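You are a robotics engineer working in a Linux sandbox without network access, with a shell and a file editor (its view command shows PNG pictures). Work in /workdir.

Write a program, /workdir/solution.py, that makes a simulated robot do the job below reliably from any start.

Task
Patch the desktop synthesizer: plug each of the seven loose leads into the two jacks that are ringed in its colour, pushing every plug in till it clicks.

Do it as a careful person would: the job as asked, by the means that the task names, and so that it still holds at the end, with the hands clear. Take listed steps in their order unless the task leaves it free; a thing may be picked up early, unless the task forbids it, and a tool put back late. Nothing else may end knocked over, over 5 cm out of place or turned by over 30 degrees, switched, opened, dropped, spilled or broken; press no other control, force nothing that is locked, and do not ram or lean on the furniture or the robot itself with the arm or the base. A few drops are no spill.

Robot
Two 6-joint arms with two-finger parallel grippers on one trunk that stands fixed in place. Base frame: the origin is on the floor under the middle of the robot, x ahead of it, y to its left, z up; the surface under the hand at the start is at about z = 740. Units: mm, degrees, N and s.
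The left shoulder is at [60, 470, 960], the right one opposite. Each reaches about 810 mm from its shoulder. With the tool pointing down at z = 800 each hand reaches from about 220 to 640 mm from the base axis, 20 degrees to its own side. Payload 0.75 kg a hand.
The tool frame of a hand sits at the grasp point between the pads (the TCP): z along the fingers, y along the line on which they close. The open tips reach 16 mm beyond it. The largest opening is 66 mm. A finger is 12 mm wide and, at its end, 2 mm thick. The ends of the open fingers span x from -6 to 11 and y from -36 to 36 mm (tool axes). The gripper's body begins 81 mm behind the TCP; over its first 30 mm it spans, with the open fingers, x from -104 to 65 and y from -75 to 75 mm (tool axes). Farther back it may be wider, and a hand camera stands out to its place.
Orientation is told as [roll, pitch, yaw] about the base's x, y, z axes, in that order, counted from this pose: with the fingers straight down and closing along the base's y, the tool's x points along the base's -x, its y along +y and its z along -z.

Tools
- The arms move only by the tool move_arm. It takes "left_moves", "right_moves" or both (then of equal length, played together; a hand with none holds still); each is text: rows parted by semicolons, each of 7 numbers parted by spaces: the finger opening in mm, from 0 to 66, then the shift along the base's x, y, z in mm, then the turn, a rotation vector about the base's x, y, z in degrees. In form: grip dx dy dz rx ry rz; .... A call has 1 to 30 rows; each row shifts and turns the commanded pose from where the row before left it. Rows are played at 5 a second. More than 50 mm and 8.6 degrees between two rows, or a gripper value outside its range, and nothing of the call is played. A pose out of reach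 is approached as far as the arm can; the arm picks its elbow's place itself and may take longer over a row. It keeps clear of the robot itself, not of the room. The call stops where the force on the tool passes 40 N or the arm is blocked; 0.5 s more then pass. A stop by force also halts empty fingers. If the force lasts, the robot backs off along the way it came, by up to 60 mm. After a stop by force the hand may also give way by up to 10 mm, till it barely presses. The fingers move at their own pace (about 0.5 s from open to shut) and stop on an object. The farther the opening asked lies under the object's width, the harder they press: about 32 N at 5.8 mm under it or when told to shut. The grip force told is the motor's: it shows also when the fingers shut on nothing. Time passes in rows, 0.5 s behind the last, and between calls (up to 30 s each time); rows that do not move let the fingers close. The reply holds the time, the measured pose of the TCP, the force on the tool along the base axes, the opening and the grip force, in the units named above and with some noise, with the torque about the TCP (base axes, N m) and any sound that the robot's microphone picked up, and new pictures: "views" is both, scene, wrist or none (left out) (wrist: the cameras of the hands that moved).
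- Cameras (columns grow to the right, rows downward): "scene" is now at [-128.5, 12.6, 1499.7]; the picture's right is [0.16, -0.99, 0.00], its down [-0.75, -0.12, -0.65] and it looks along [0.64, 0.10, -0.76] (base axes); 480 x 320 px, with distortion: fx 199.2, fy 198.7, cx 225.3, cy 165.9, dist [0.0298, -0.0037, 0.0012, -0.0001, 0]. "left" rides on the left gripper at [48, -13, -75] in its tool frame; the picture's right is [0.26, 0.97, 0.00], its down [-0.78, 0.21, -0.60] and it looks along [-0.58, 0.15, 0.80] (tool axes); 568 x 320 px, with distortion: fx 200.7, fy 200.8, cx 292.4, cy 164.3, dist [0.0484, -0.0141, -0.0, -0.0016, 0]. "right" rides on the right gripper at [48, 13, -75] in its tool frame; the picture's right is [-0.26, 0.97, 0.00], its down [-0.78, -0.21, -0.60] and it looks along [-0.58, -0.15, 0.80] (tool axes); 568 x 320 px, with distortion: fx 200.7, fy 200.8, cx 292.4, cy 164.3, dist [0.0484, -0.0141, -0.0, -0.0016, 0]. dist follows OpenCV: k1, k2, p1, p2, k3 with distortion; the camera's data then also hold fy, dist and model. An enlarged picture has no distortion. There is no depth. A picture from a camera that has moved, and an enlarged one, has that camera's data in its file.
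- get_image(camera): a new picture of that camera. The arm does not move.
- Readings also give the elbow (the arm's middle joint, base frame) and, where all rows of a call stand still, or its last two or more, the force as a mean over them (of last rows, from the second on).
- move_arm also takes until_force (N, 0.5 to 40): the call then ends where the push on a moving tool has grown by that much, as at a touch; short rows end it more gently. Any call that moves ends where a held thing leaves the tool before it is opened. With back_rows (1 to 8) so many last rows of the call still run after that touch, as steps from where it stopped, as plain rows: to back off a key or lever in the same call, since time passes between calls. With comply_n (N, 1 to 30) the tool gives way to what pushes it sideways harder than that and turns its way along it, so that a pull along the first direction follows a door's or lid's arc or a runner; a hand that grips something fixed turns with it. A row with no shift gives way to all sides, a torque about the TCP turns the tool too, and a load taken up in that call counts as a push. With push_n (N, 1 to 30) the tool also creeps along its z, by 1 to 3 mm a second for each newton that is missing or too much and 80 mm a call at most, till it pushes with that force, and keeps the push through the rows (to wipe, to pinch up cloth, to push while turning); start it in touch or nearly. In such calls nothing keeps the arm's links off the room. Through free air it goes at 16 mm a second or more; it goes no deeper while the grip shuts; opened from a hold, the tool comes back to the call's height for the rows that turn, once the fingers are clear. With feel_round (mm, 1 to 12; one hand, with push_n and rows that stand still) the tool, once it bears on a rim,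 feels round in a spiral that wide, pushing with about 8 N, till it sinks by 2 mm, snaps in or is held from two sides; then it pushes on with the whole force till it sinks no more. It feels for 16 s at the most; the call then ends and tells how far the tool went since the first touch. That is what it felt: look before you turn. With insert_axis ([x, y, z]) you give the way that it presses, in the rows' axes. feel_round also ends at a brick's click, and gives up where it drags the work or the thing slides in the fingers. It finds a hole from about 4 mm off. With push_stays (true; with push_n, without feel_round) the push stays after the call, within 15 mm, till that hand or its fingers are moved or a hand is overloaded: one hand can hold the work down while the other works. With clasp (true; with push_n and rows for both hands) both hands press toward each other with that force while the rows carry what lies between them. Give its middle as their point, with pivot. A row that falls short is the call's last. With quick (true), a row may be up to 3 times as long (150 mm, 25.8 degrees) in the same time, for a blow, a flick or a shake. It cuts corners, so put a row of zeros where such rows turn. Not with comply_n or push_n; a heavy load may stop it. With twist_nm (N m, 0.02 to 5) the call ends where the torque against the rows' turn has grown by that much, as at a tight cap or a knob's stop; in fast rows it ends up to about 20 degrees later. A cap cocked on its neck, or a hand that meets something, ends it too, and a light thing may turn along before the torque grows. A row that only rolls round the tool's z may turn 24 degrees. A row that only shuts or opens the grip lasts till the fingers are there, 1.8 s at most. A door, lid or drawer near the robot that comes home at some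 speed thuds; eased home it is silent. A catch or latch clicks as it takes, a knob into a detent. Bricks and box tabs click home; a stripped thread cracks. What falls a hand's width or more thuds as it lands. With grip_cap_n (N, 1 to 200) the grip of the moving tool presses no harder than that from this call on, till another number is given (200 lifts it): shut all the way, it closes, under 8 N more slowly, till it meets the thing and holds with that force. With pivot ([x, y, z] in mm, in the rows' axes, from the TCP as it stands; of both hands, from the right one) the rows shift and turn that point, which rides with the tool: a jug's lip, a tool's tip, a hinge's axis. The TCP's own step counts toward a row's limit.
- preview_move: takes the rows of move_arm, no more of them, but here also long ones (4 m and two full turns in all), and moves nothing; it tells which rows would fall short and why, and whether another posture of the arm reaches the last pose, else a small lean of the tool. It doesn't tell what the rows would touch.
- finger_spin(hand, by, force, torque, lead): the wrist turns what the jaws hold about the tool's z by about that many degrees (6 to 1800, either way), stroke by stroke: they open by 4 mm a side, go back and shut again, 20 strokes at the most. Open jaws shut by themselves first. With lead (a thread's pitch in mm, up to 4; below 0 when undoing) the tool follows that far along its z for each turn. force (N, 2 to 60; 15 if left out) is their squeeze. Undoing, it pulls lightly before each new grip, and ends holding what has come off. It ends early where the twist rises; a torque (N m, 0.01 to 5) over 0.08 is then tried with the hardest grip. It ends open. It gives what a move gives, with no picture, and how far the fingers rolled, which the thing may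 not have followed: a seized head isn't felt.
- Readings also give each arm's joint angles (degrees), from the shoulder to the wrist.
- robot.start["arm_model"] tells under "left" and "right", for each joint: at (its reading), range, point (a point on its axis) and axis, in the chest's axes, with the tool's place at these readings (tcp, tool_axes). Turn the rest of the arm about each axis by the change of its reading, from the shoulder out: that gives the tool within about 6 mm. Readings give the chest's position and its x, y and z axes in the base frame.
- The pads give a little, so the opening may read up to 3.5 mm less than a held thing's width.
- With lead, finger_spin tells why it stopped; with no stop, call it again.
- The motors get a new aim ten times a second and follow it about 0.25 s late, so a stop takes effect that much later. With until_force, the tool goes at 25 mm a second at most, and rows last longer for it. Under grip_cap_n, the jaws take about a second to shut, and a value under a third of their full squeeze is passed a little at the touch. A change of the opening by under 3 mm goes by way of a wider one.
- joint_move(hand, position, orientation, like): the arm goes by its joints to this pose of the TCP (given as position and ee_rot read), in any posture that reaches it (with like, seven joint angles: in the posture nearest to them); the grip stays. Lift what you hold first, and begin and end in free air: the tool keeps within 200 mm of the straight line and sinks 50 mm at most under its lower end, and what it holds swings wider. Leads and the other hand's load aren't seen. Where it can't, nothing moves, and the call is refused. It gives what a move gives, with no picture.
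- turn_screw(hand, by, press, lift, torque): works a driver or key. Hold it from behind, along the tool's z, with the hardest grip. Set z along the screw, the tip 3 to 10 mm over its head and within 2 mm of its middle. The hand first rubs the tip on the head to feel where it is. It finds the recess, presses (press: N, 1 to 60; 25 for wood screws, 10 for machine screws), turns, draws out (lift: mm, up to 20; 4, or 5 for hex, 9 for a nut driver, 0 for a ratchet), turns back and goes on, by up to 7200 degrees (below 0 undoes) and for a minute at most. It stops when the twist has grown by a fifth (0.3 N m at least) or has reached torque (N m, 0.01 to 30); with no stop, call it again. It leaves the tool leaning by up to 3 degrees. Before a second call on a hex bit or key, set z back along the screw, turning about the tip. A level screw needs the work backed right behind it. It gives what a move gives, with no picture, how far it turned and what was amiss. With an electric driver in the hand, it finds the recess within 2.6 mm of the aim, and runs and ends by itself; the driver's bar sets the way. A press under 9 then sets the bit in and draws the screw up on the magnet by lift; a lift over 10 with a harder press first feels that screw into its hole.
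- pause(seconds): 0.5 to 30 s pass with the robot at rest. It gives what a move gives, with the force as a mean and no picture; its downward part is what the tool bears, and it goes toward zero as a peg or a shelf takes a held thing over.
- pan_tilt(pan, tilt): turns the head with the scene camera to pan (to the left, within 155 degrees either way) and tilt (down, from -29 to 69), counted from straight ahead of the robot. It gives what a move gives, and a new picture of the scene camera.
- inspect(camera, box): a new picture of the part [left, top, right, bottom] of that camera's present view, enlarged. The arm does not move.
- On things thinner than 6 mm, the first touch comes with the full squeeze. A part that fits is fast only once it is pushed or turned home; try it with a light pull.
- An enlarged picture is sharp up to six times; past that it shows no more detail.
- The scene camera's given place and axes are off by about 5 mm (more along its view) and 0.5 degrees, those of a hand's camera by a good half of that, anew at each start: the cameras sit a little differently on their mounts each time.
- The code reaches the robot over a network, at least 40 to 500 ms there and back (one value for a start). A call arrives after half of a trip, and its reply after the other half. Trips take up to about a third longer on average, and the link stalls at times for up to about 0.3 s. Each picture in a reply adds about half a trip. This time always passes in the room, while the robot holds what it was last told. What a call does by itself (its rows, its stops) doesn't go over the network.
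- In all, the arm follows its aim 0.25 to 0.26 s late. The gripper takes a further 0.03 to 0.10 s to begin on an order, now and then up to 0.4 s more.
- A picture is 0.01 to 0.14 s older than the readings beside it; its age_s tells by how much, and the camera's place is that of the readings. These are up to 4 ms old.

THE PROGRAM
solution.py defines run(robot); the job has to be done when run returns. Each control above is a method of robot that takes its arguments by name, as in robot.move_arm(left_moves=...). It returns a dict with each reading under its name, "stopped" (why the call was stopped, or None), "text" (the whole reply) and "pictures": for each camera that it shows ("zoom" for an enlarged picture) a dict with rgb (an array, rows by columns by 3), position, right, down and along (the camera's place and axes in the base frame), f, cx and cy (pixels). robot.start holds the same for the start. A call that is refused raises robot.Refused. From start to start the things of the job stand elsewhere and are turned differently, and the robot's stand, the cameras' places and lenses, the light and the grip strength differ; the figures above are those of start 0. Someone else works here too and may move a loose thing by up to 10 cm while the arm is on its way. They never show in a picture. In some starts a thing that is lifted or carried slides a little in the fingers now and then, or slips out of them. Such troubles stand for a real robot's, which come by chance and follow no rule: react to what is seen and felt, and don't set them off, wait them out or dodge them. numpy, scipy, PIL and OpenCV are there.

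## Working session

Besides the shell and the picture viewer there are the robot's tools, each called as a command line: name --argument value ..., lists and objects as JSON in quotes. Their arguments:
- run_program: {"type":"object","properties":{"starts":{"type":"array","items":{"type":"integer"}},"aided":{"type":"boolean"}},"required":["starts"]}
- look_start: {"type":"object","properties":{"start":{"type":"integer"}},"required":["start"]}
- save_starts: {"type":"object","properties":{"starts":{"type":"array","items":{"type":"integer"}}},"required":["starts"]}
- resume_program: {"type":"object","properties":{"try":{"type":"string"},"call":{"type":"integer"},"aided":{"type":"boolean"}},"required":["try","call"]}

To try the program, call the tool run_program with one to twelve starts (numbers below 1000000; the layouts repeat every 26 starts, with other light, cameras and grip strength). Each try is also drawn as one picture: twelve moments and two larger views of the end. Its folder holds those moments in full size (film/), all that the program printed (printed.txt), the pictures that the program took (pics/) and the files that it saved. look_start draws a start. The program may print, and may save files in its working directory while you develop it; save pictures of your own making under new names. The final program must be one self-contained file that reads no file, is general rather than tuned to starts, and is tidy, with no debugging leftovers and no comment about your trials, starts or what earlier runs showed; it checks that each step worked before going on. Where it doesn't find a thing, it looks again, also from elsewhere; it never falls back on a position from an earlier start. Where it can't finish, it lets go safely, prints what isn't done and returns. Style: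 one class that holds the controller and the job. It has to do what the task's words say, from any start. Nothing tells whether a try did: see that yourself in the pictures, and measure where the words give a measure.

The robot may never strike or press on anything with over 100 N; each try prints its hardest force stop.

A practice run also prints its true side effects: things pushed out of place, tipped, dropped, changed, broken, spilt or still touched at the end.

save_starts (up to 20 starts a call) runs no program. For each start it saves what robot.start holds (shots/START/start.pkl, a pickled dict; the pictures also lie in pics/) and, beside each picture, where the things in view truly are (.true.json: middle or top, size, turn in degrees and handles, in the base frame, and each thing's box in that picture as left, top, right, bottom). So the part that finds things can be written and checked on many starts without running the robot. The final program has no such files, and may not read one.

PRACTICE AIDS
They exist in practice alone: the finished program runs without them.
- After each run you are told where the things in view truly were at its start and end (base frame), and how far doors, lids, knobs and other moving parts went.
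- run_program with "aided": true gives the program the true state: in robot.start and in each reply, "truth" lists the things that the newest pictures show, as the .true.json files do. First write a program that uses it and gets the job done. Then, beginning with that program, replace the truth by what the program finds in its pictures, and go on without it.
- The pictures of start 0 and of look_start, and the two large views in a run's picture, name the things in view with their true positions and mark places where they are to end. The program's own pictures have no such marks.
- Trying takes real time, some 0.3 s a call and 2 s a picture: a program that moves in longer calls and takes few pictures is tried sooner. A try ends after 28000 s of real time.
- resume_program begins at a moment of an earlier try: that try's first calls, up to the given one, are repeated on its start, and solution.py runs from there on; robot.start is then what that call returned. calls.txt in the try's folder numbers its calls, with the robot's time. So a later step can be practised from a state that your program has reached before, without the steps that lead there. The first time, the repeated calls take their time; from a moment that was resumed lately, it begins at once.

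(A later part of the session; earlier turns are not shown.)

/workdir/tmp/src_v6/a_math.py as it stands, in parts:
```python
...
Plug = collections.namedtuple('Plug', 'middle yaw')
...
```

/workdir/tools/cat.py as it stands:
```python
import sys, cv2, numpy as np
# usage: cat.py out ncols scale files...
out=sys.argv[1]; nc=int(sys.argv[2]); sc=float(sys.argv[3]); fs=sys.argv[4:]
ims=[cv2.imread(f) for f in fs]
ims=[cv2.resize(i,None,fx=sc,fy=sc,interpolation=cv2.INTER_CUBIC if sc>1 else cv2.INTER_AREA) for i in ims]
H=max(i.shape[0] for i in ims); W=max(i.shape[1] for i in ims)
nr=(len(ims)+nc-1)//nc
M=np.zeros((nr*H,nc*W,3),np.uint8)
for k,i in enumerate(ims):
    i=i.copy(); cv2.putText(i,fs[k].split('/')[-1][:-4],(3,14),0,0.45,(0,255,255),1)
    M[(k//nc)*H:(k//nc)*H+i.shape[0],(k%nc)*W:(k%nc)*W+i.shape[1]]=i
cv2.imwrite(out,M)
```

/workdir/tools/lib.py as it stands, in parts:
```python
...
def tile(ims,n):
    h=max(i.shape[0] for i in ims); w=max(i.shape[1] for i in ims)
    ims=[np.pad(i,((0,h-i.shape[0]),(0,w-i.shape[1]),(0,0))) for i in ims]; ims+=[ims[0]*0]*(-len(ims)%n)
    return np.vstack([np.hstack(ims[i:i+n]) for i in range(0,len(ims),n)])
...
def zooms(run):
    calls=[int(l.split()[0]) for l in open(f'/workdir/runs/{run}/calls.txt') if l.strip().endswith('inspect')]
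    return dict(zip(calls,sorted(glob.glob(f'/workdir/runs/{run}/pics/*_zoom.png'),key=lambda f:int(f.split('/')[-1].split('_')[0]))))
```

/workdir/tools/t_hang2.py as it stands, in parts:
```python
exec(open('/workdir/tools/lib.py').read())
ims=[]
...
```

```bash
cd /workdir; cat > tools/brief.sh <<'EOF'
#!/bin/bash
grep -v " miss \|seen\|panel \|exact\|offset\|push\| tip \| spot \|azim\|peek\|track\|EMPTY \[\]\|heard snap" $1/out.txt | sed 's/array(//g; s/Plug(middle=//g; s/\([0-9]\.[0-9]\)[0-9]\{5,\}/\1/g; s/  */ /g; s/, 745.2\])//g; s/ seated=.*//; s/\.\([], ]\)/\1/g; s/ move_arm//; s/stopped in row//; s/the force on the tool passed its limit//; s/ real=[0-9]*//; s/(the readings.*//' | cut -c1-${2:-150} | grep -v " gap\| held" 
EOF
tools/brief.sh runs/032_start117 180
```

```text
 17 == blue t=5.4
 24 PLAN 1.28 right (359,-147)@100 [ 40 180 0 0] jack 14 | pick 0.2 trail 0.9 seat [0.2 0.3]
 33 STOP  2 (right hand):  at 40 N (the reading
 50 MISS slide 3.0 at [5.8 2.3 1.6] next [ 0.1 -0.7 0 ]
 64 == blue t=69.8
 70 PLAN 8.11 right None [ 40 180 0 0] jack None via (383,-24)@87 [ 40 180 0 0] HANG | None
 78 pull 12 [-0.1 1.4 1.1] [-3.5, -1.1, -14.1]
 79 pull 17 [0.9 2.1 3.6] [-0.3, 2.3, -19.0]
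 80 heard pop
 80 pull 22 [16.2 11.4 49.5] [-1.3, 0.6, -3.8]
 85 MATE [-55 -23 0] 0.63
 89 LAID [ 367.4 -298.7 745.2] -93.28
 94 == blue t=118.9
 101 PLAN 0.32 right (357,-323)@-80 [ 40 180 0 0] jack 14 | pick 0.1 trail 0.0 seat [0.2 0.3]
 126 MISS slide -0.7 at [-0 0 -0] next [-0 -2 0]
 136 MISS slide 0.3 at [2.4 0.2 0 ] next [-1.4 -1.6 0 ]
 150 == blue t=187.9
 156 PLAN 1.33 right (365,-25)@74 [ 40 180 0 12] jack 3 | pick 0.3 trail 0.0 seat [1 1.1]
 182 == orange t=231.1
 189 PLAN 2.09 left (472,318)@20 [ 40 180 0 0] jack 12 via (364,-124)@-93 [ 40 180 0 0] HANG | pick 0.0 reach 0.0 travel 0.7 lay 0.0 turn 0.0 bare 0.0 move 1.0 pass 1.8 seat 0.2
 202 MATE [61 5 0] 0.63
 206 LAID [370.1 153.5 743.2] 87.11
 235 JAM 6.9
 245 MISS slide -0.1 at [-31.8 41.4 0 ] next [ 1.9 -0.4 0 ]
 255 MISS slide -0.09 at [-34.9 40 0 ] next [ 1.9 -0.4 0 ]
 265 MISS slide -0.23 at [-34.1 41.4 0 ] next [ 1.9 -0.4 0 ]
 275 MISS slide -0.13 at [-36.5 39.5 0 ] next [ 1.9 -0.4 0 ]
 277 TEXT time: 366.4 | left_position: [497.0, -31.0, 838.8] | left_ee_rot: [0.4, -39.9, -103.6] | left_ft_force: [-14.4, 10.7, 1.2] | left_wrist_torque: [0.0, -0.19, -0.04] | left
 285 heard thud, thud joint_move
 285 == orange t=383.3
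 328 PLAN inf None None None jack None | None
 328 == orange t=413.4
 371 PLAN inf None None None jack None | None
 371 == purple t=443.9
 378 PLAN 5.39 left (470,125)@30 [ 40 180 0 0] jack None via (347,-148)@-93 [ 40 180 0 0] HANG | pick 0.1 reach 0.0 travel 1.0 lay 0.1 turn 0.1 bare 0.2 move 1.7 pass 2.5 seat inf
 391 MATE [-20 26 0] 0.66
 395 LAID [357.7 125.7 743.4] 87.11
 401 == purple t=494.9
 408 PLAN 1.5 right (347,-150)@-90 [ 15 180 0 0] jack 16 via (367,-349)@-93 [ 15 180 0 0] HANG | pick 0.1 reach 0.0 travel 0.0 lay 0.0 turn 0.0 bare 0.0 move 0.7 pass 1.7 seat 0.2
 420 MATE [-1 -3 0] 0.66
 424 LAID [376.2 -72 744.1] 87.11
 427 STOP  2 (right hand):  at 40 N (the reading
 450 == purple t=565.9
 456 PLAN 2.27 right (372,-71)@130 [ 15 180 0 0] jack 6 via (364,-124)@102 [ 15 180 0 0] | pick 0.2 reach 0.0 travel 0.0 lay 0.0 turn 0.0 bare 0.0 move 0.5 pass 2.5 seat 1.0
 491 == yellow t=619.2
 498 PLAN 0.52 left (576,253)@10 [ 40 180 0 0] jack 10 | pick 0.0 trail 0.2 seat [0.3 0.5]
 524 == yellow t=660.7
 530 PLAN 5.31 left (575,161)@70 [ 15 180 -12 0] jack None via (421,123)@72 [ 15 180 0 0] | pick 1.1 reach 0.0 travel 0.0 lay 0.0 turn 1.1 bare 0.1 move 1.1 pass 2.5 seat 5.4
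 545 == yellow t=688.2
 551 PLAN 1.36 right (419,117)@80 [ 40 180 0 0] jack 13 | pick 0.4 trail 0.0 seat [0.9 1.3]
 577 == white t=730.7
 584 PLAN 3.22 right (479,-461)@170 [-15 0 12 0] jack None via (381,-75)@87 [-15 0 0 0] HANG | pick 0.2 reach 0.0 travel 0.3 lay 0.0 turn 0.1 bare 0.0 move 0.7 pass 1.7 seat 0.2
 597 MATE [-31 11 0] 0.66
 601 LAID [ 364.9 -349.5 742.5] -92.9
 605 == white t=779.1
 612 PLAN 0.19 right (374,-368)@-70 [ 40 180 0 0] jack 17 | pick 0.0 trail 0.0 seat [0.2 0.3]
 638 == white t=824.9
 644 PLAN 7.96 right None [ 40 180 0 0] jack None via (367,-349)@-93 [ 40 180 0 0] HANG | None
 652 pull 12 [0.8 0.4 0.9] [-3.4, -4.3, -12.6]
 653 heard pop
 653 pull 17 [13.8 8.4 30.8] [-0.7, -1.4, -3.5]
 657 MATE [-12 38 0] 0.65
 661 LAID [381.2 -74.8 745.7] 87.11
 666 == white t=868.4
 673 PLAN 0.37 right (365,-349)@-110 [ 40 180 0 12] jack 17 | pick 0.2 trail 0.0 seat [0.2 0.3]
 699 == white t=914.4
 705 PLAN 1.89 right (381,-70)@120 [ 35 180 0 -24] jack 8 | pick 0.8 trail 0.0 seat [0.9 1.1]
 732 == red t=960.0
 739 PLAN 6.8 right (464,-510)@-153 [ 0 180 12 24] jack 11 via (371,24)@88 [ 0 180 0 0] HANG | pick 3.1 reach 0.0 travel 1.1 lay 0.2 turn 0.2 bare 0.0 move 1.1 pass 3.2 seat 1.6
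 752 MATE [-37 14 0] 0.64
 756 LAID [ 362.4 -252.8 744.5] -92.07
 781 == red t=1038.9
 787 PLAN 2.99 right (379,-207)@-150 [ 0 180 0 0] jack 0 via (380,-151)@-77 [ 0 180 0 0] | pick 0.1 reach 0.0 travel 0.1 lay 0.0 turn 0.0 bare 0.0 move 1.1 pass 2.6 seat 1.1
 822 == green t=1097.1
 829 PLAN 4.21 right (473,-335)@150 [-15 180 -12 -12] jack 5 via (354,-50)@103 [-15 180 0 0] HANG | pick 1.5 reach 0.0 travel 0.1 lay 0.0 turn 0.0 bare 0.1 move 0.7 pass 2.9 seat 1
 841 MATE [-45 -13 0] 0.63
 845 LAID [ 414.2 -319.1 746.3] -77.06
 869 == green t=1169.6
 875 PLAN 2.18 right (441,-330)@-80 [ 15 180 0 0] jack 1 via (376,-276)@-77 [ 15 180 0 0] | pick 0.0 reach 0.0 travel 0.0 lay 0.0 turn 0.0 bare 0.0 move 0.6 pass 2.6 seat 1.1
 909 == pass t=1224.2
 915 == orange t=1224.2
 951 PLAN 34.64 right (543,-274)@-180 [-35 0 -12 24] jack None via (376,-276)@-92 [-35 0 0 0] HANG | pick 24.0 reach 0.0 travel 0.1 lay 0.0 turn 0.2 bare 0.0 move 1.3 pass 8.8 seat
 957 == orange t=1264.1
 993 PLAN 32.92 right (542,-275)@-180 [-35 0 -12 24] jack None via (376,-276)@-92 [-35 0 0 0] HANG | pick 22.3 reach 0.0 travel 0.1 lay 0.0 turn 0.2 bare 0.0 move 1.3 pass 8.8 seat
 999 == orange t=1301.4
1035 PLAN 37.61 right (543,-274)@-180 [-35 0 -12 24] jack None via (376,-276)@-92 [-35 0 0 0] HANG | pick 27.0 reach 0.0 travel 0.1 lay 0.0 turn 0.2 bare 0.0 move 1.3 pass 8.8 seat
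1041 == orange t=1338.7
1077 PLAN 38.69 right (545,-274)@-180 [-35 0 -12 24] jack None via (376,-276)@-92 [-35 0 0 0] HANG | pick 28.1 reach 0.0 travel 0.1 lay 0.0 turn 0.2 bare 0.0 move 1.3 pass 8.8 seat
1083 == orange t=1376.3
1119 PLAN 39.48 right (543,-274)@-180 [-35 0 -12 24] jack None via (376,-276)@-92 [-35 0 0 0] HANG | pick 28.9 reach 0.0 travel 0.1 lay 0.0 turn 0.2 bare 0.0 move 1.3 pass 8.8 seat
1125 == orange t=1413.5
1161 PLAN 39.56 right (543,-274)@-180 [-35 180 -12 24] jack 12 via (361,-276)@-92 [-35 180 0 0] HANG | pick 30.4 reach 0.0 travel 0.1 lay 0.0 turn 0.0 bare 0.1 move 1.3 pass 8.8 se
1167 == pass t=1451.5
1173 == end t=1451.5
Not fully plugged in: orange
```

View /workdir/runs/032_start117/film.png

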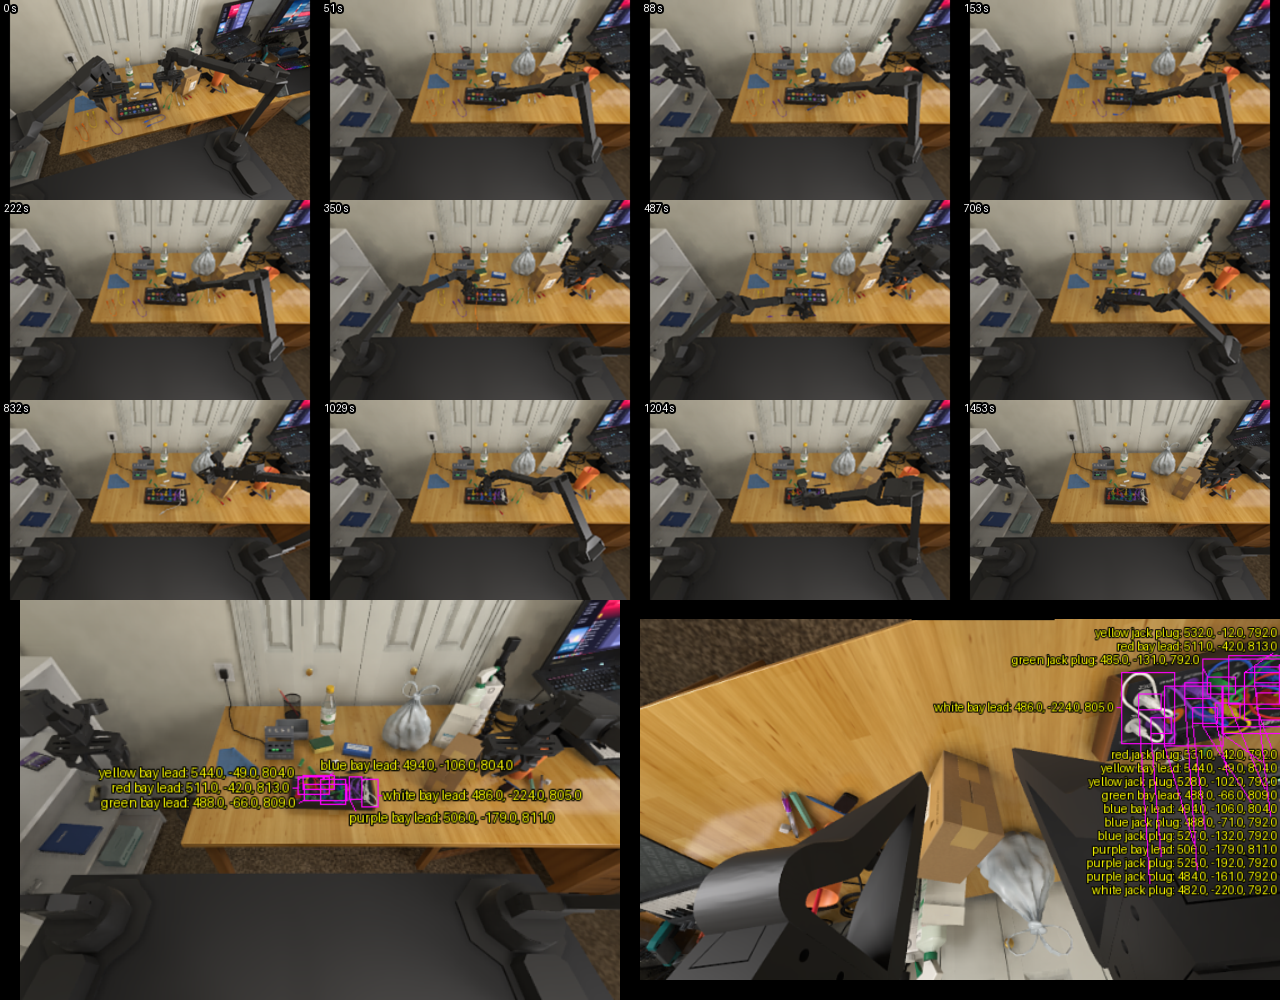

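```bash
cd /workdir && awk '$1>=206 && $1<=286' runs/032_start117/out.txt | cut -c1-150 | sed 's/  */ /g' | head -120; ls runs/032_start117/s*.jpg | tr '\n' ' ' | sed 's/runs.032_start117.//g'
```

```text
 206 peek laid
 206 LAID [370.1 153.5 743.2] 87.11
 207 miss [-0.4 0.3 -0.8] [ -55.4 59.5 60.6 -43.5 34.6 -111.6] [-8.4, 8.9, 4.8]
 208 miss [-0.3 0. 0. ] [ -55.4 60.3 60.4 -44.4 34. -110.6] [-5.0, 7.3, 4.0]
 209 miss [ 0.8 -1.8 4. ] [ -55.4 61. 59.7 -44.8 33.8 -110.2] [-7.5, 10.0, 6.9]
 211 miss [-1.1 0.1 -2.8] [ -55.6 60.8 60. -44.7 33.5 -110.6] [7.5, -10.5, -5.5]
 212 spot [ 361.5 -130.6 741. ] -97.21 pitch -21.13 agree 0.57 mount [ 3.1 -3.7 2.1]
 212 exact [-1. 0.4 0. ] pitch -2.57 count 34
 213 miss [-0.5 -0.5 0.1] [ -55.4 62.5 56.7 -44.4 36.4 -109.6] [-8.2, 10.2, 4.8]
 214 gap 9.2
 215 held [ 7.5 -2. -8. ] pitch 21.49 count 36 needed 36 angle 28.03 
 216 miss [-1. 1.9 -9.6] [ -55.4 60.4 57.5 -42.5 37.6 -112.1] [8.0, -11.4, -6.4]
 217 held [ 2.7 -0. 0.2] pitch 19.35 count 38 needed 36 angle 30.32 
 218 miss [-1.1 -1.4 -3.6] [-37.5 63.1 25.2 -28.3 83.6 62.4] [14.8, -10.8, -2.4]
 219 panel left [ 4. 11.4 -14.8] [ 3. -0.8 -0. ] count 209
 219 tip [-39.5 87.5 57.3] slant 4.47
 219 azimuth -100.0 oblique -53.12 glide [0.2 0.9 1. ]
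 220 miss [-3.8 -2. 0.1] [-40.3 68.2 19.9 -25.7 81.2 63.6] [-10.6, 10.0, 0.7]
 221 miss [-2.8 -2.7 2.3] [-41.9 71.7 16.3 -25.3 80.6 62.5] [-3.8, 3.9, 1.9]
 222 miss [-2.7 -1.4 -0.8] [-42.2 72. 17.2 -25.1 79.6 62.5] [-8.8, 7.8, 0.3]
 223 panel left [-0.2 0.5 -1.2] [ 2.9 -1.1 -0.1] count 169
 223 tip [-49.9 46.8 3.6] slant 0.41
 223 held [-5.4 0.2 0.5] pitch -10.68 count 35 needed 37 angle 40.99 
 224 miss [-3.1 2.2 -6.2] [-42.2 70.8 21.1 -25.2 77.6 62.5] [10.1, -7.2, 3.1]
 225 miss [-1.8 3.6 -3.1] [-42.4 70. 22.5 -24.7 76.7 61.7] [-11.5, 10.2, 3.2]
 226 miss [-0.2 5.5 -0.1] [-42.4 70.2 22.2 -24.7 76.8 61.6] [2.4, 0.0, 4.5]
 227 push 7 0 [-52.9 48.6 -5.1] [10.3, -9.4, 13.2]
 228 push 11 0 [-52.5 48.7 -4.8] [8.4, -10.5, 17.2]
 229 push 15 0 [-52.7 48.7 -4.8] [9.6, -12.1, 20.0]
 230 push 20 0 [-52.6 49. -5.1] [2.2, -6.9, 25.8]
 231 push 20 5 [-53.6 51.8 -4.2] [-8.3, 2.9, 21.9]
 232 push 20 -5 [-54.3 50.1 -5.3] [12.5, -14.4, 29.1]
 233 push 26 0 [-53. 50.9 -4.8] [-15.5, 10.4, 30.7]
 234 push 30 0 [-53.5 51.1 -5.4] [-16.6, 10.5, 33.0]
 235 panel left [ 0.1 -0.3 -0.7] [ 2.7 -1.1 -0.3] count 126
 235 tip [-53.4 51.5 -6.9] slant 3.91
 235 JAM 6.9
 236 miss [-6. -0.7 -6. ] [-43.4 62. 36.5 -23.5 69.3 65.7] [-0.5, 0.1, -5.6]
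 237 miss [-1.3 2.5 1.1] [-41. 65. 30.3 -27.6 72.9 66.8] [-1.4, -0.2, -3.6]
 238 miss [-2.4 1. 2.2] [-41.4 65.8 29.5 -27.8 72.9 66.7] [-9.4, 9.8, 1.0]
 239 panel left [-1. -0.1 -2.8] [ 2.9 -1. -0.3] count 184
 239 tip [-48.9 47.8 7.3] slant 2.41
 239 held [-7.1 -0.1 0. ] pitch -9.99 count 39 needed 36 angle 40.32 SLIP
 240 miss [-0.5 7.5 -4. ] [-39.5 70. 26.5 -35. 70.2 69.5] [-13.4, 12.0, 6.0]
 241 miss [ 1.7 6.8 -1. ] [-39.7 69.6 27.3 -35. 68.9 69.6] [3.3, -1.8, 4.5]
 242 miss [3.8 8. 2. ] [-39.7 69.5 27.6 -35.1 68.4 69.9] [4.4, 1.1, 7.3]
 243 push 7 0 [-35.7 37.5 -0.2] [9.7, -8.5, 14.2]
 244 push 11 0 [-35.8 37.8 0. ] [9.9, -9.9, 17.4]
 245 panel left [-2.3 -1.4 -2.3] [ 2.8 -0.7 -0.7] count 169
 245 tip [-33.8 39.7 -0. ] slant 2.87
 245 MISS slide -0.1 at [-31.8 41.4 0. ] next [ 1.9 -0.4 0. ]
 246 miss [-3.4 -0.5 -2.2] [-40.3 63.7 38.1 -36.2 62.2 73.3] [11.2, -10.0, -4.6]
 247 miss [0. 0.9 7.8] [-38.9 67.7 28.7 -38.1 68.9 73.5] [3.3, -2.5, -1.2]
 248 miss [-2.5 1.1 2.3] [-39.3 68.7 28.8 -38.8 68.5 74.1] [-14.7, 11.4, 1.8]
 249 panel left [-0.4 -0.3 -2.6] [ 2.9 -0.7 -0.7] count 248
 249 tip [-36.4 34.7 10.3] slant 2.63
 249 held [ 0.2 -0.1 -0.4] pitch -3.93 count 38 needed 50 angle 44.22 
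 250 miss [-1.3 4.5 -2.5] [-39.7 69.4 28.2 -36.1 68.5 70.7] [11.4, -7.4, 5.0]
 251 miss [0.2 6. 0.5] [-39.8 69.3 28.2 -35.8 68.3 70.3] [-13.8, 12.8, 5.6]
 252 miss [1.9 7.8 3.6] [-39.9 69. 28.8 -35.8 67.9 70.2] [0.9, 3.4, 8.6]
 253 push 7 0 [-36.8 37.4 1.6] [11.6, -10.7, 13.3]
 254 push 11 0 [-37.3 37.8 1.7] [13.3, -13.6, 17.4]
 255 panel left [-0.4 0.3 -0.4] [ 2.8 -0.7 -0.7] count 175
 255 tip [-36.8 38.1 -0. ] slant 2.28
 255 MISS slide -0.09 at [-34.9 40. 0. ] next [ 1.9 -0.4 0. ]
 256 miss [-3.6 -0.4 -0.5] [-40.4 62.7 40.1 -37.1 61.2 74.5] [16.6, -13.4, -4.3]
 257 miss [-0.9 -0.3 10.4] [-39. 67.6 28.4 -38.1 69.2 73.4] [-7.8, 5.6, 0.7]
 258 miss [-3.4 0. 3.2] [-39.5 68.8 28.3 -38.2 68.8 73.1] [-12.7, 11.0, 1.1]
 259 panel left [-0.4 -0.3 -2.3] [ 3. -0.7 -0.6] count 242
 259 tip [-36.7 34.6 10.9] slant 2.2
 259 held [-0.1 -0. 0.1] pitch -2.82 count 40 needed 50 angle 43.11 
 260 miss [-0.6 5.5 -2.8] [-39.7 69.3 28.4 -35.9 68.4 70.5] [-1.7, 2.3, 5.5]
 261 miss [0.8 7.1 0. ] [-39.8 68.9 29.1 -35.6 67.9 70.2] [4.3, -0.7, 4.9]
 262 miss [2.7 8.8 3.1] [-39.8 69.1 28.7 -35.4 68. 69.6] [-12.4, 14.9, 8.3]
 263 push 7 0 [-36.4 38.4 1.5] [11.8, -12.3, 12.9]
 264 push 11 0 [-36.7 39. 1.5] [8.1, -8.9, 16.7]
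 265 panel left [-0.3 -0.2 -0.7] [ 2.8 -0.7 -0.7] count 172
 265 tip [-36.1 39.5 -0.1] slant 2.13
 265 MISS slide -0.23 at [-34.1 41.4 0. ] next [ 1.9 -0.4 0. ]
 266 miss [-3.1 -0.6 -1.8] [-40.3 62.8 40. -37.1 61. 74. ] [10.5, -9.8, -5.2]
 267 miss [-2.5 1.6 3.1] [-39. 67.7 29.4 -38.1 68.8 73.1] [-6.0, 4.6, -2.3]
 268 miss [-3.4 0.5 5.3] [-39.4 67.6 30.3 -38.9 67.7 74.3] [4.2, -2.2, 2.0]
 269 panel left [-0.6 0.1 -2.5] [ 2.9 -0.7 -0.7] count 249
 269 tip [-37. 34.3 13.1] slant 2.72
 269 held [ 0.3 -0.1 -0.9] pitch -4.54 count 39 needed 48 angle 44.84 
 270 miss [-3.6 4.1 -2.1] [-40. 68.5 29.7 -35.8 67.8 70.9] [-13.1, 12.4, 3.4]
 271 miss [-2. 5.7 0.3] [-40.1 68.4 29.9 -35.7 67.5 70.5] [10.5, -6.8, 6.6]
 272 miss [0.3 6.8 3.5] [-40.1 69.3 28.2 -35.4 68.3 69.9] [-12.3, 14.6, 9.4]
 273 push 7 0 [-38.6 36.8 1.8] [13.3, -14.1, 10.6]
 274 push 11 0 [-38.5 36.9 1.7] [7.0, -8.2, 16.3]
 275 panel left [-0.1 -0.1 -0.2] [ 2.8 -0.7 -0.7] count 173
 275 tip [-38.5 37.5 -0.1] slant 2.47
 275 MISS slide -0.13 at [-36.5 39.5 0. ] next [ 1.9 -0.4 0. ]
 276 miss [-2.2 -1.7 0.3] [-40.6 63.6 37.9 -36.3 62.4 73.2] [15.8, -12.4, -4.8]
 277 miss [ 0.9 -0. 14.8] [-38.9 67.5 27.8 -38. 69.5 73.4] [-14.4, 10.7, 1.2]
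 277 TEXT time: 366.4 | left_position: [497.0, -31.0, 838.8] | left_ee_rot: [0.4, -39.9, -103.6] | left_ft_force: [-14.4, 10.7, 1.2] | left_wrist_torq
 279 miss [-0.5 1.9 -2.4] [ -55.5 59.4 57.5 -42.8 38. -111.7] [-8.1, 12.0, 3.2]
 280 miss [2.7 1.6 0.7] [ -55. 61.6 57.3 -44.6 36.8 -109. ] [-3.4, 3.1, 3.8]
 281 miss [3.2 1.5 1.4] [ -55. 62.4 56.9 -44.8 36.5 -108.9] [-7.5, 12.1, 7.0]
 282 miss [ 3.8 -0.4 8.4] [ -55.1 62.6 56.6 -45.2 36. -108.4] [-6.1, 11.1, 10.4]
 284 miss [ 4. 3.4 -4.9] [ -53.2 33.3 72.7 -47.6 35.7 -106.2] [0.4, -0.9, -4.3]
 285 heard thud, thud joint_move
 285 == orange t=383.3 real=1532 seated=[3, 14]
s0023.jpg s0070.jpg s0100.jpg s0156.jpg s0188.jpg s0291.jpg s0306.jpg s0313.jpg s0320.jpg s0327.jpg s0334.jpg s0349.jpg s0356.jpg s0363.jpg s0370.jpg s0377.jpg s0407.jpg s0456.jpg s0497.jpg s0530.jpg s0551.jpg s0583.jpg s0611.jpg s0644.jpg s0672.jpg s0705.jpg s0738.jpg s0787.jpg s0828.jpg s0875.jpg s0915.jpg s0921.jpg s0936.jpg s0943.jpg s0950.jpg s0963.jpg s0978.jpg s0985.jpg s0992.jpg s1005.jpg s1020.jpg s1027.jpg s1034.jpg s1047.jpg s1062.jpg s1069.jpg s1076.jpg s1089.jpg s1104.jpg s1111.jpg s1118.jpg s1131.jpg s1146.jpg s1153.jpg s1160.jpg s1173.jpg 
```

```bash
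cd /workdir && R=runs/032_start117; ls $R/v02[01]*.jpg $R/p020*.jpg; python3 tools/cat.py tmp/a.png 3 1 $R/v0212.jpg $R/v0217.jpg $R/v0223.jpg $R/p0204.jpg $R/p0206.jpg $R/v0249.jpg; python3 tools/cat.py tmp/b.png 2 1 $R/s0583.jpg $R/s0611.jpg $R/s0738.jpg $R/s0787.jpg
```

```text
runs/032_start117/p0204.jpg
runs/032_start117/p0206.jpg
runs/032_start117/v0212.jpg
runs/032_start117/v0217.jpg
runs/032_start117/v0219.jpg
```

View /workdir/tmp/a.png

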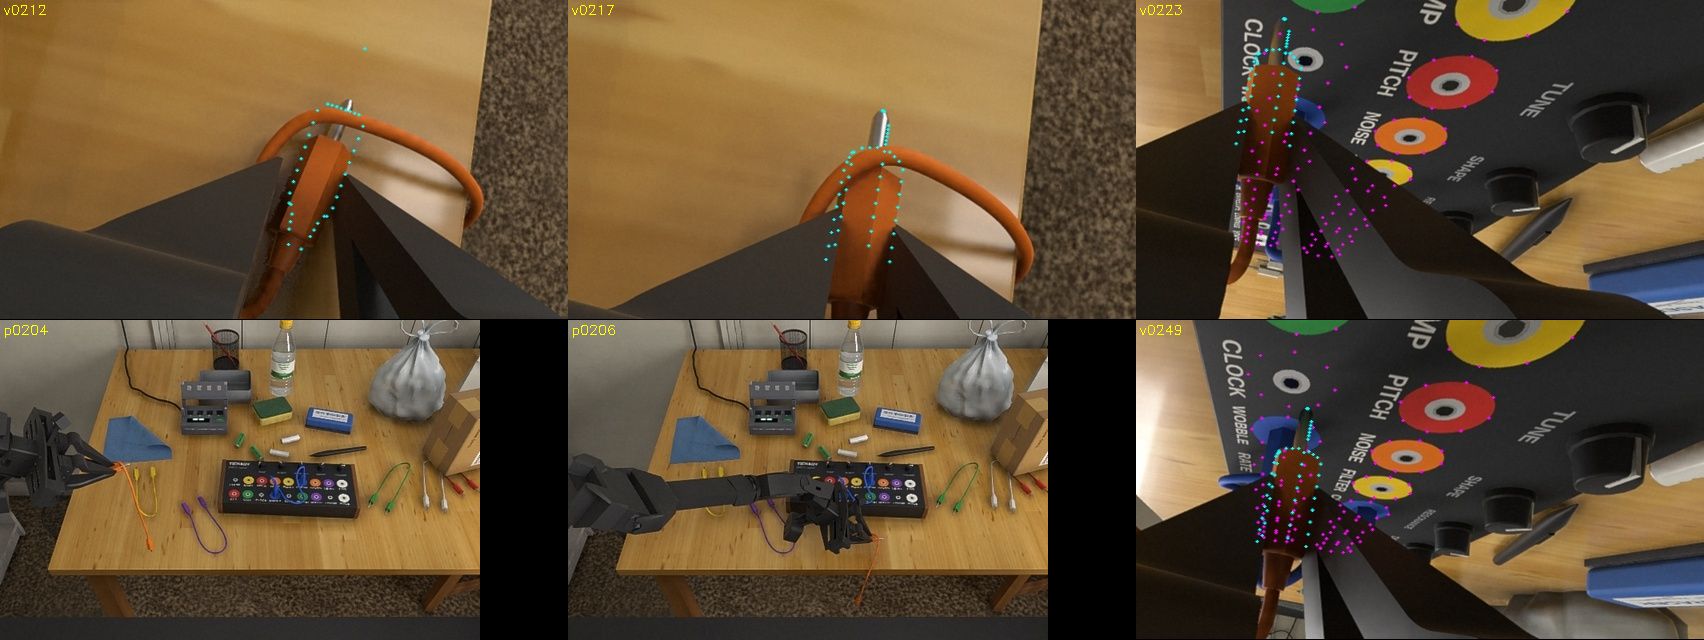

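View /workdir/tmp/b.png

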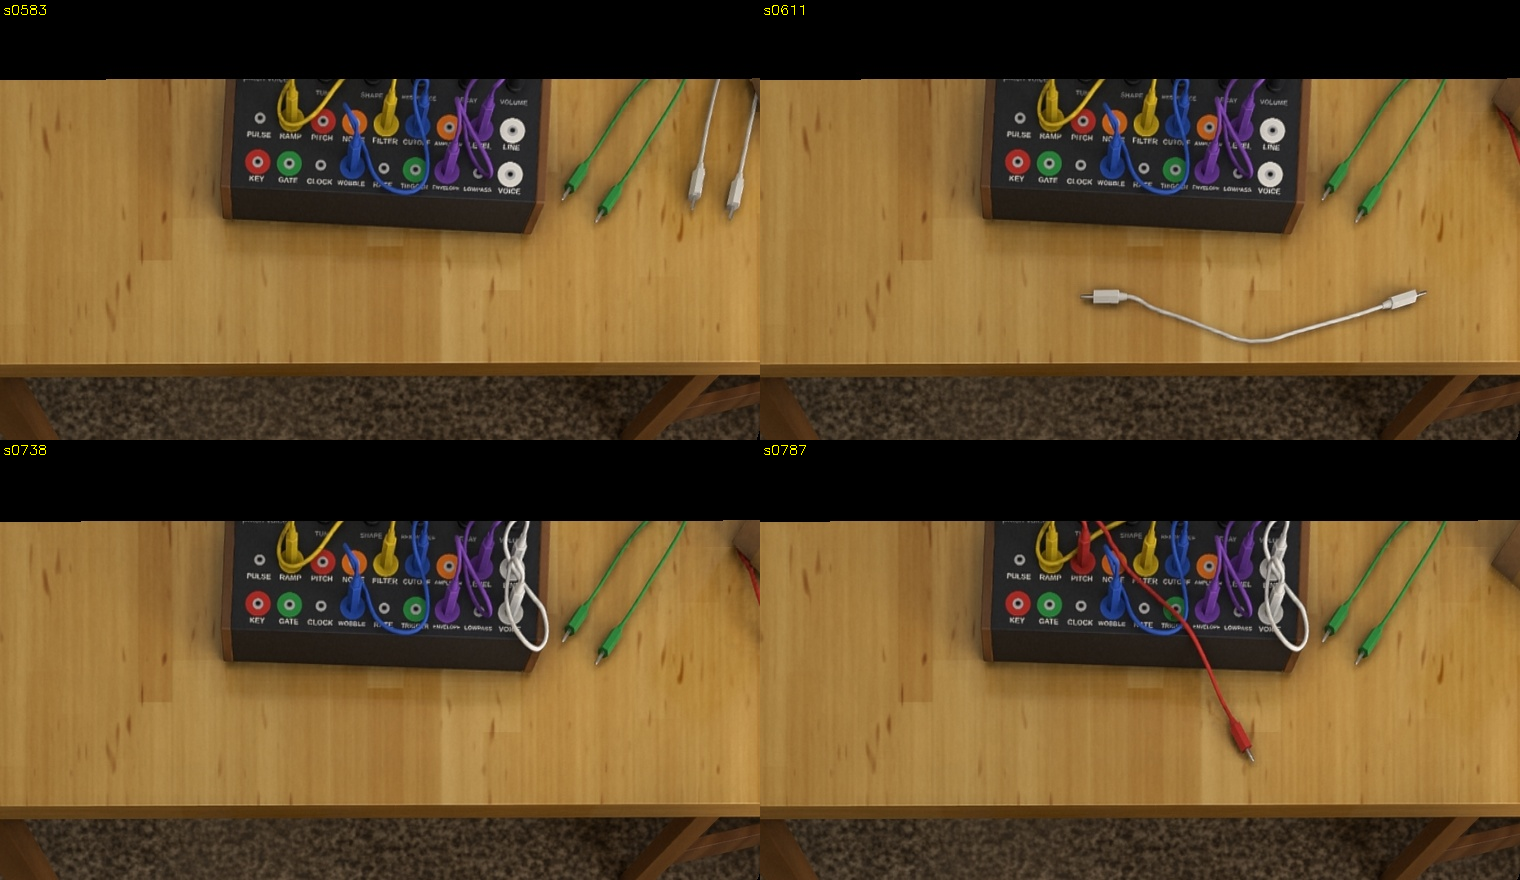

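```bash
cd /workdir && R=runs/032_start117; awk '$1>=189 && $1<=205' $R/out.txt | cut -c1-120 | sed 's/  */ /g' | grep miss; awk '$1>=584 && $1<=602' $R/out.txt | cut -c1-130 | sed 's/  */ /g'; awk '$1>=739 && $1<=756' $R/out.txt | cut -c1-130 | sed 's/  */ /g'; cat > tools/zs.py <<'EOF'
exec(open('/workdir/tools/lib.py').read())
run=sys.argv[1]; Z=zooms(run); ims=[]
for c in sys.argv[3:]:
    im=cv2.imread(Z[int(c)]); im=cv2.resize(im,(int(im.shape[1]*320/im.shape[0]),320)); cv2.putText(im,c,(4,16),0,0.6,(0,255,255),2); ims.append(im)
cv2.imwrite('/workdir/tmp/a.png',tile(ims,int(sys.argv[2])))
EOF
python3 tools/zs.py 032_start117 3 584 588 591 599 601 612 739 743 746 754 756 829; grep -h MATE runs/032*/out.txt | awk '{$1="";$2="";print}' | tr -d '\n' | sed 's/  */ /g; s/\. / /g; s/ 0\.\]/]/g'
```

```text
 191 miss [-0.1 -1.7 0.2] [-37.3 20.9 125.4 75.8 33.9 57. ] [-4.3, 2.6, 3.7]
 194 miss [-0.7 0.1 -2. ] [-35.5 28.8 120.2 80.7 32.7 53. ] [-4.8, 2.0, 3.5]
 197 miss [0.1 1.5 0.3] [-35.1 34.2 118. 86.4 31.9 46.5] [-9.7, 3.0, 12.3]
 199 miss [-0.7 2.3 3. ] [-34.8 -18.1 115.8 87.3 31.8 46.2] [-0.5, -0.2, -3.7]
 201 miss [-1.5 0.3 2.4] [ -28.7 -20.2 118.2 -41.8 36.1 -114.2] [1.8, -0.9, 3.1]
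 203 miss [-3.3 -2.7 2.3] [ -34.7 -21.9 129.4 -41.7 35.9 -115.1] [1.6, -0.6, 4.0]
 205 miss [-0.8 -0.4 -0.5] [ -55.5 56.4 61.4 -41.4 36.1 -115.5] [-8.0, 11.6, 3.7]
 584 seen white [(1.0, array([ 479., -461., 745.]), 170), (1.0, array([ 489., -423., 745.]), 170)]
 584 PLAN 3.22 right (479,-461)@170 [-15. 0. 12. 0.] jack None via (381,-75)@87 [-15. 0. 0. 0.] HANG | pick 0.2 reach 
 586 miss [0.7 0.2 0. ] [ 9.2 25.4 107. -25.5 39.6 -143.5] [-7.0, -1.8, 2.1]
 588 spot [ 490.1 -458.9 750.1] 169.95 pitch 16.66 agree 0.89 mount [ 4.7 1.2 -4.8]
 589 miss [ 0.2 -0.4 0.8] [ 9. 28.7 108.9 -28.6 35.3 -140.1] [1.4, 0.8, 3.8]
 591 spot [ 491.2 -457.5 750.9] 169.76 pitch 19.4 agree 0.89 mount [ 4.7 1.2 -4.8]
 591 exact [ 2. 0.2 -3.7] pitch 2.79 count 87
 591 offset [11.5 3.5 1.6]
 592 miss [ 1.5 -0.4 3.5] [ 9.1 31.7 110.4 -32.3 31.1 -135.6] [-1.1, -0.2, 12.8]
 593 gap 10.4
 594 miss [-3.3 0.9 3.6] [ 9.6 -22.3 108.5 -32.9 31. -135.2] [1.6, -1.6, -3.1]
 596 miss [-1. 1.9 0.1] [ 19.7 -18.7 101. -8.4 81. -30.9] [1.4, -0.2, 4.1]
 597 MATE [-31. 11. 0.] 0.66
 598 miss [ 0.3 -0.6 2.9] [ 15.8 -5.2 99.8 -8.4 81.4 -30.8] [0.1, 1.1, 2.8]
 599 peek down
 600 miss [-0. -3.2 -1.1] [ 53.6 54.5 57.5 -8.5 81. -30.7] [-8.2, -11.6, 2.2]
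 601 peek laid
 601 LAID [ 364.9 -349.5 742.5] -92.9
 602 miss [ 1.1 -1. 3.1] [ 53.6 57. 56.9 -8.6 78.9 -30.8] [-9.0, -12.4, 5.9]
 739 seen red [(1.0, array([ 464., -510., 745.]), -153), (0.91, array([ 499., -572., 745.]), -160)]
 739 PLAN 6.8 right (464,-510)@-153 [ 0. 180. 12. 24.] jack 11 via (371,24)@88 [ 0. 180. 0. 0.] HANG | pick 3.1 reach 0.0
 741 miss [-1.7 -0.7 -2.2] [ -2.3 17.9 120.1 -13.4 33.2 -42.5] [-7.6, -0.7, 1.7]
 743 spot [ 468.1 -502.4 749.6] -144.91 pitch -5.09 agree 0.84 mount [ 4.8 1.3 -4.9]
 744 miss [-0.9 -1. -1.4] [ -0.5 24.7 116.3 -15. 30.6 -39. ] [-6.2, -1.0, 2.7]
 746 spot [ 468. -501.9 752.1] -145.47 pitch -5.89 agree 0.84 mount [ 4.8 1.3 -4.9]
 746 exact [-2.2 1. -4. ] pitch 3.81 count 70
 746 offset [6. 8.1 2.7]
 747 miss [-4.8 -1.8 1.8] [ 0.3 29.4 112.9 -15.7 30.3 -37.4] [-18.5, -0.5, 16.6]
 748 gap 10.1
 749 miss [-3.8 2.1 5.7] [ 0.6 -27. 110.8 -15.6 29.8 -37.8] [-0.7, 0.9, -5.7]
 751 miss [-0.1 0.4 2.9] [ 29.3 -15.3 98. 0.1 77.3 148.8] [1.1, -0.8, 2.6]
 752 MATE [-37. 14. 0.] 0.64
 753 miss [0.6 0.3 1.3] [ 24.5 -2.7 97.3 0.3 77.2 148.7] [0.5, 0.9, 3.6]
 754 peek down
 755 miss [-0.6 1. -0.4] [ 56.8 61.1 41.5 0.4 77.4 148.9] [-9.7, -16.3, 1.4]
 756 peek laid
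 756 LAID [ 362.4 -252.8 744.5] -92.07
 [ -24 -105] 0.5 [ -6 -26] 0.66 [-23 -14] 0.66 [-45 -22] 0.64 [33 3] 0.66 [-26 41] 0.65 [-47 -4] 0.64 [-15 46] 0.64 [45 78] 0.51 [ -2 -59] 0.64 [98 29] 0.55 [32 89] 0.53 [-6 -7] 0.64 [ -4 -18] 0.67 [-31 -24] 0.66 [ 39 -42] 0.67 [ 2 -51] 0.64 [-17 -5] 0.68 [-11 39] 0.65 [-12 35] 0.66 [-13 33] 0.64 [-34 -12] 0.66 [-55 -23] 0.63 [61 5] 0.63 [-20 26] 0.66 [-1 -3] 0.66 [-31 11] 0.66 [-12 38] 0.65 [-37 14] 0.64 [-45 -13] 0.63 [-44 -8] 0.63 [ 11 -40] 0.64 [-13 -70] 0.59 [-21 -28] 0.65 [-30 -20] 0.63 [-37 -11] 0.64 [-26 -21] 0.65 [-18 -80] 0.6
```

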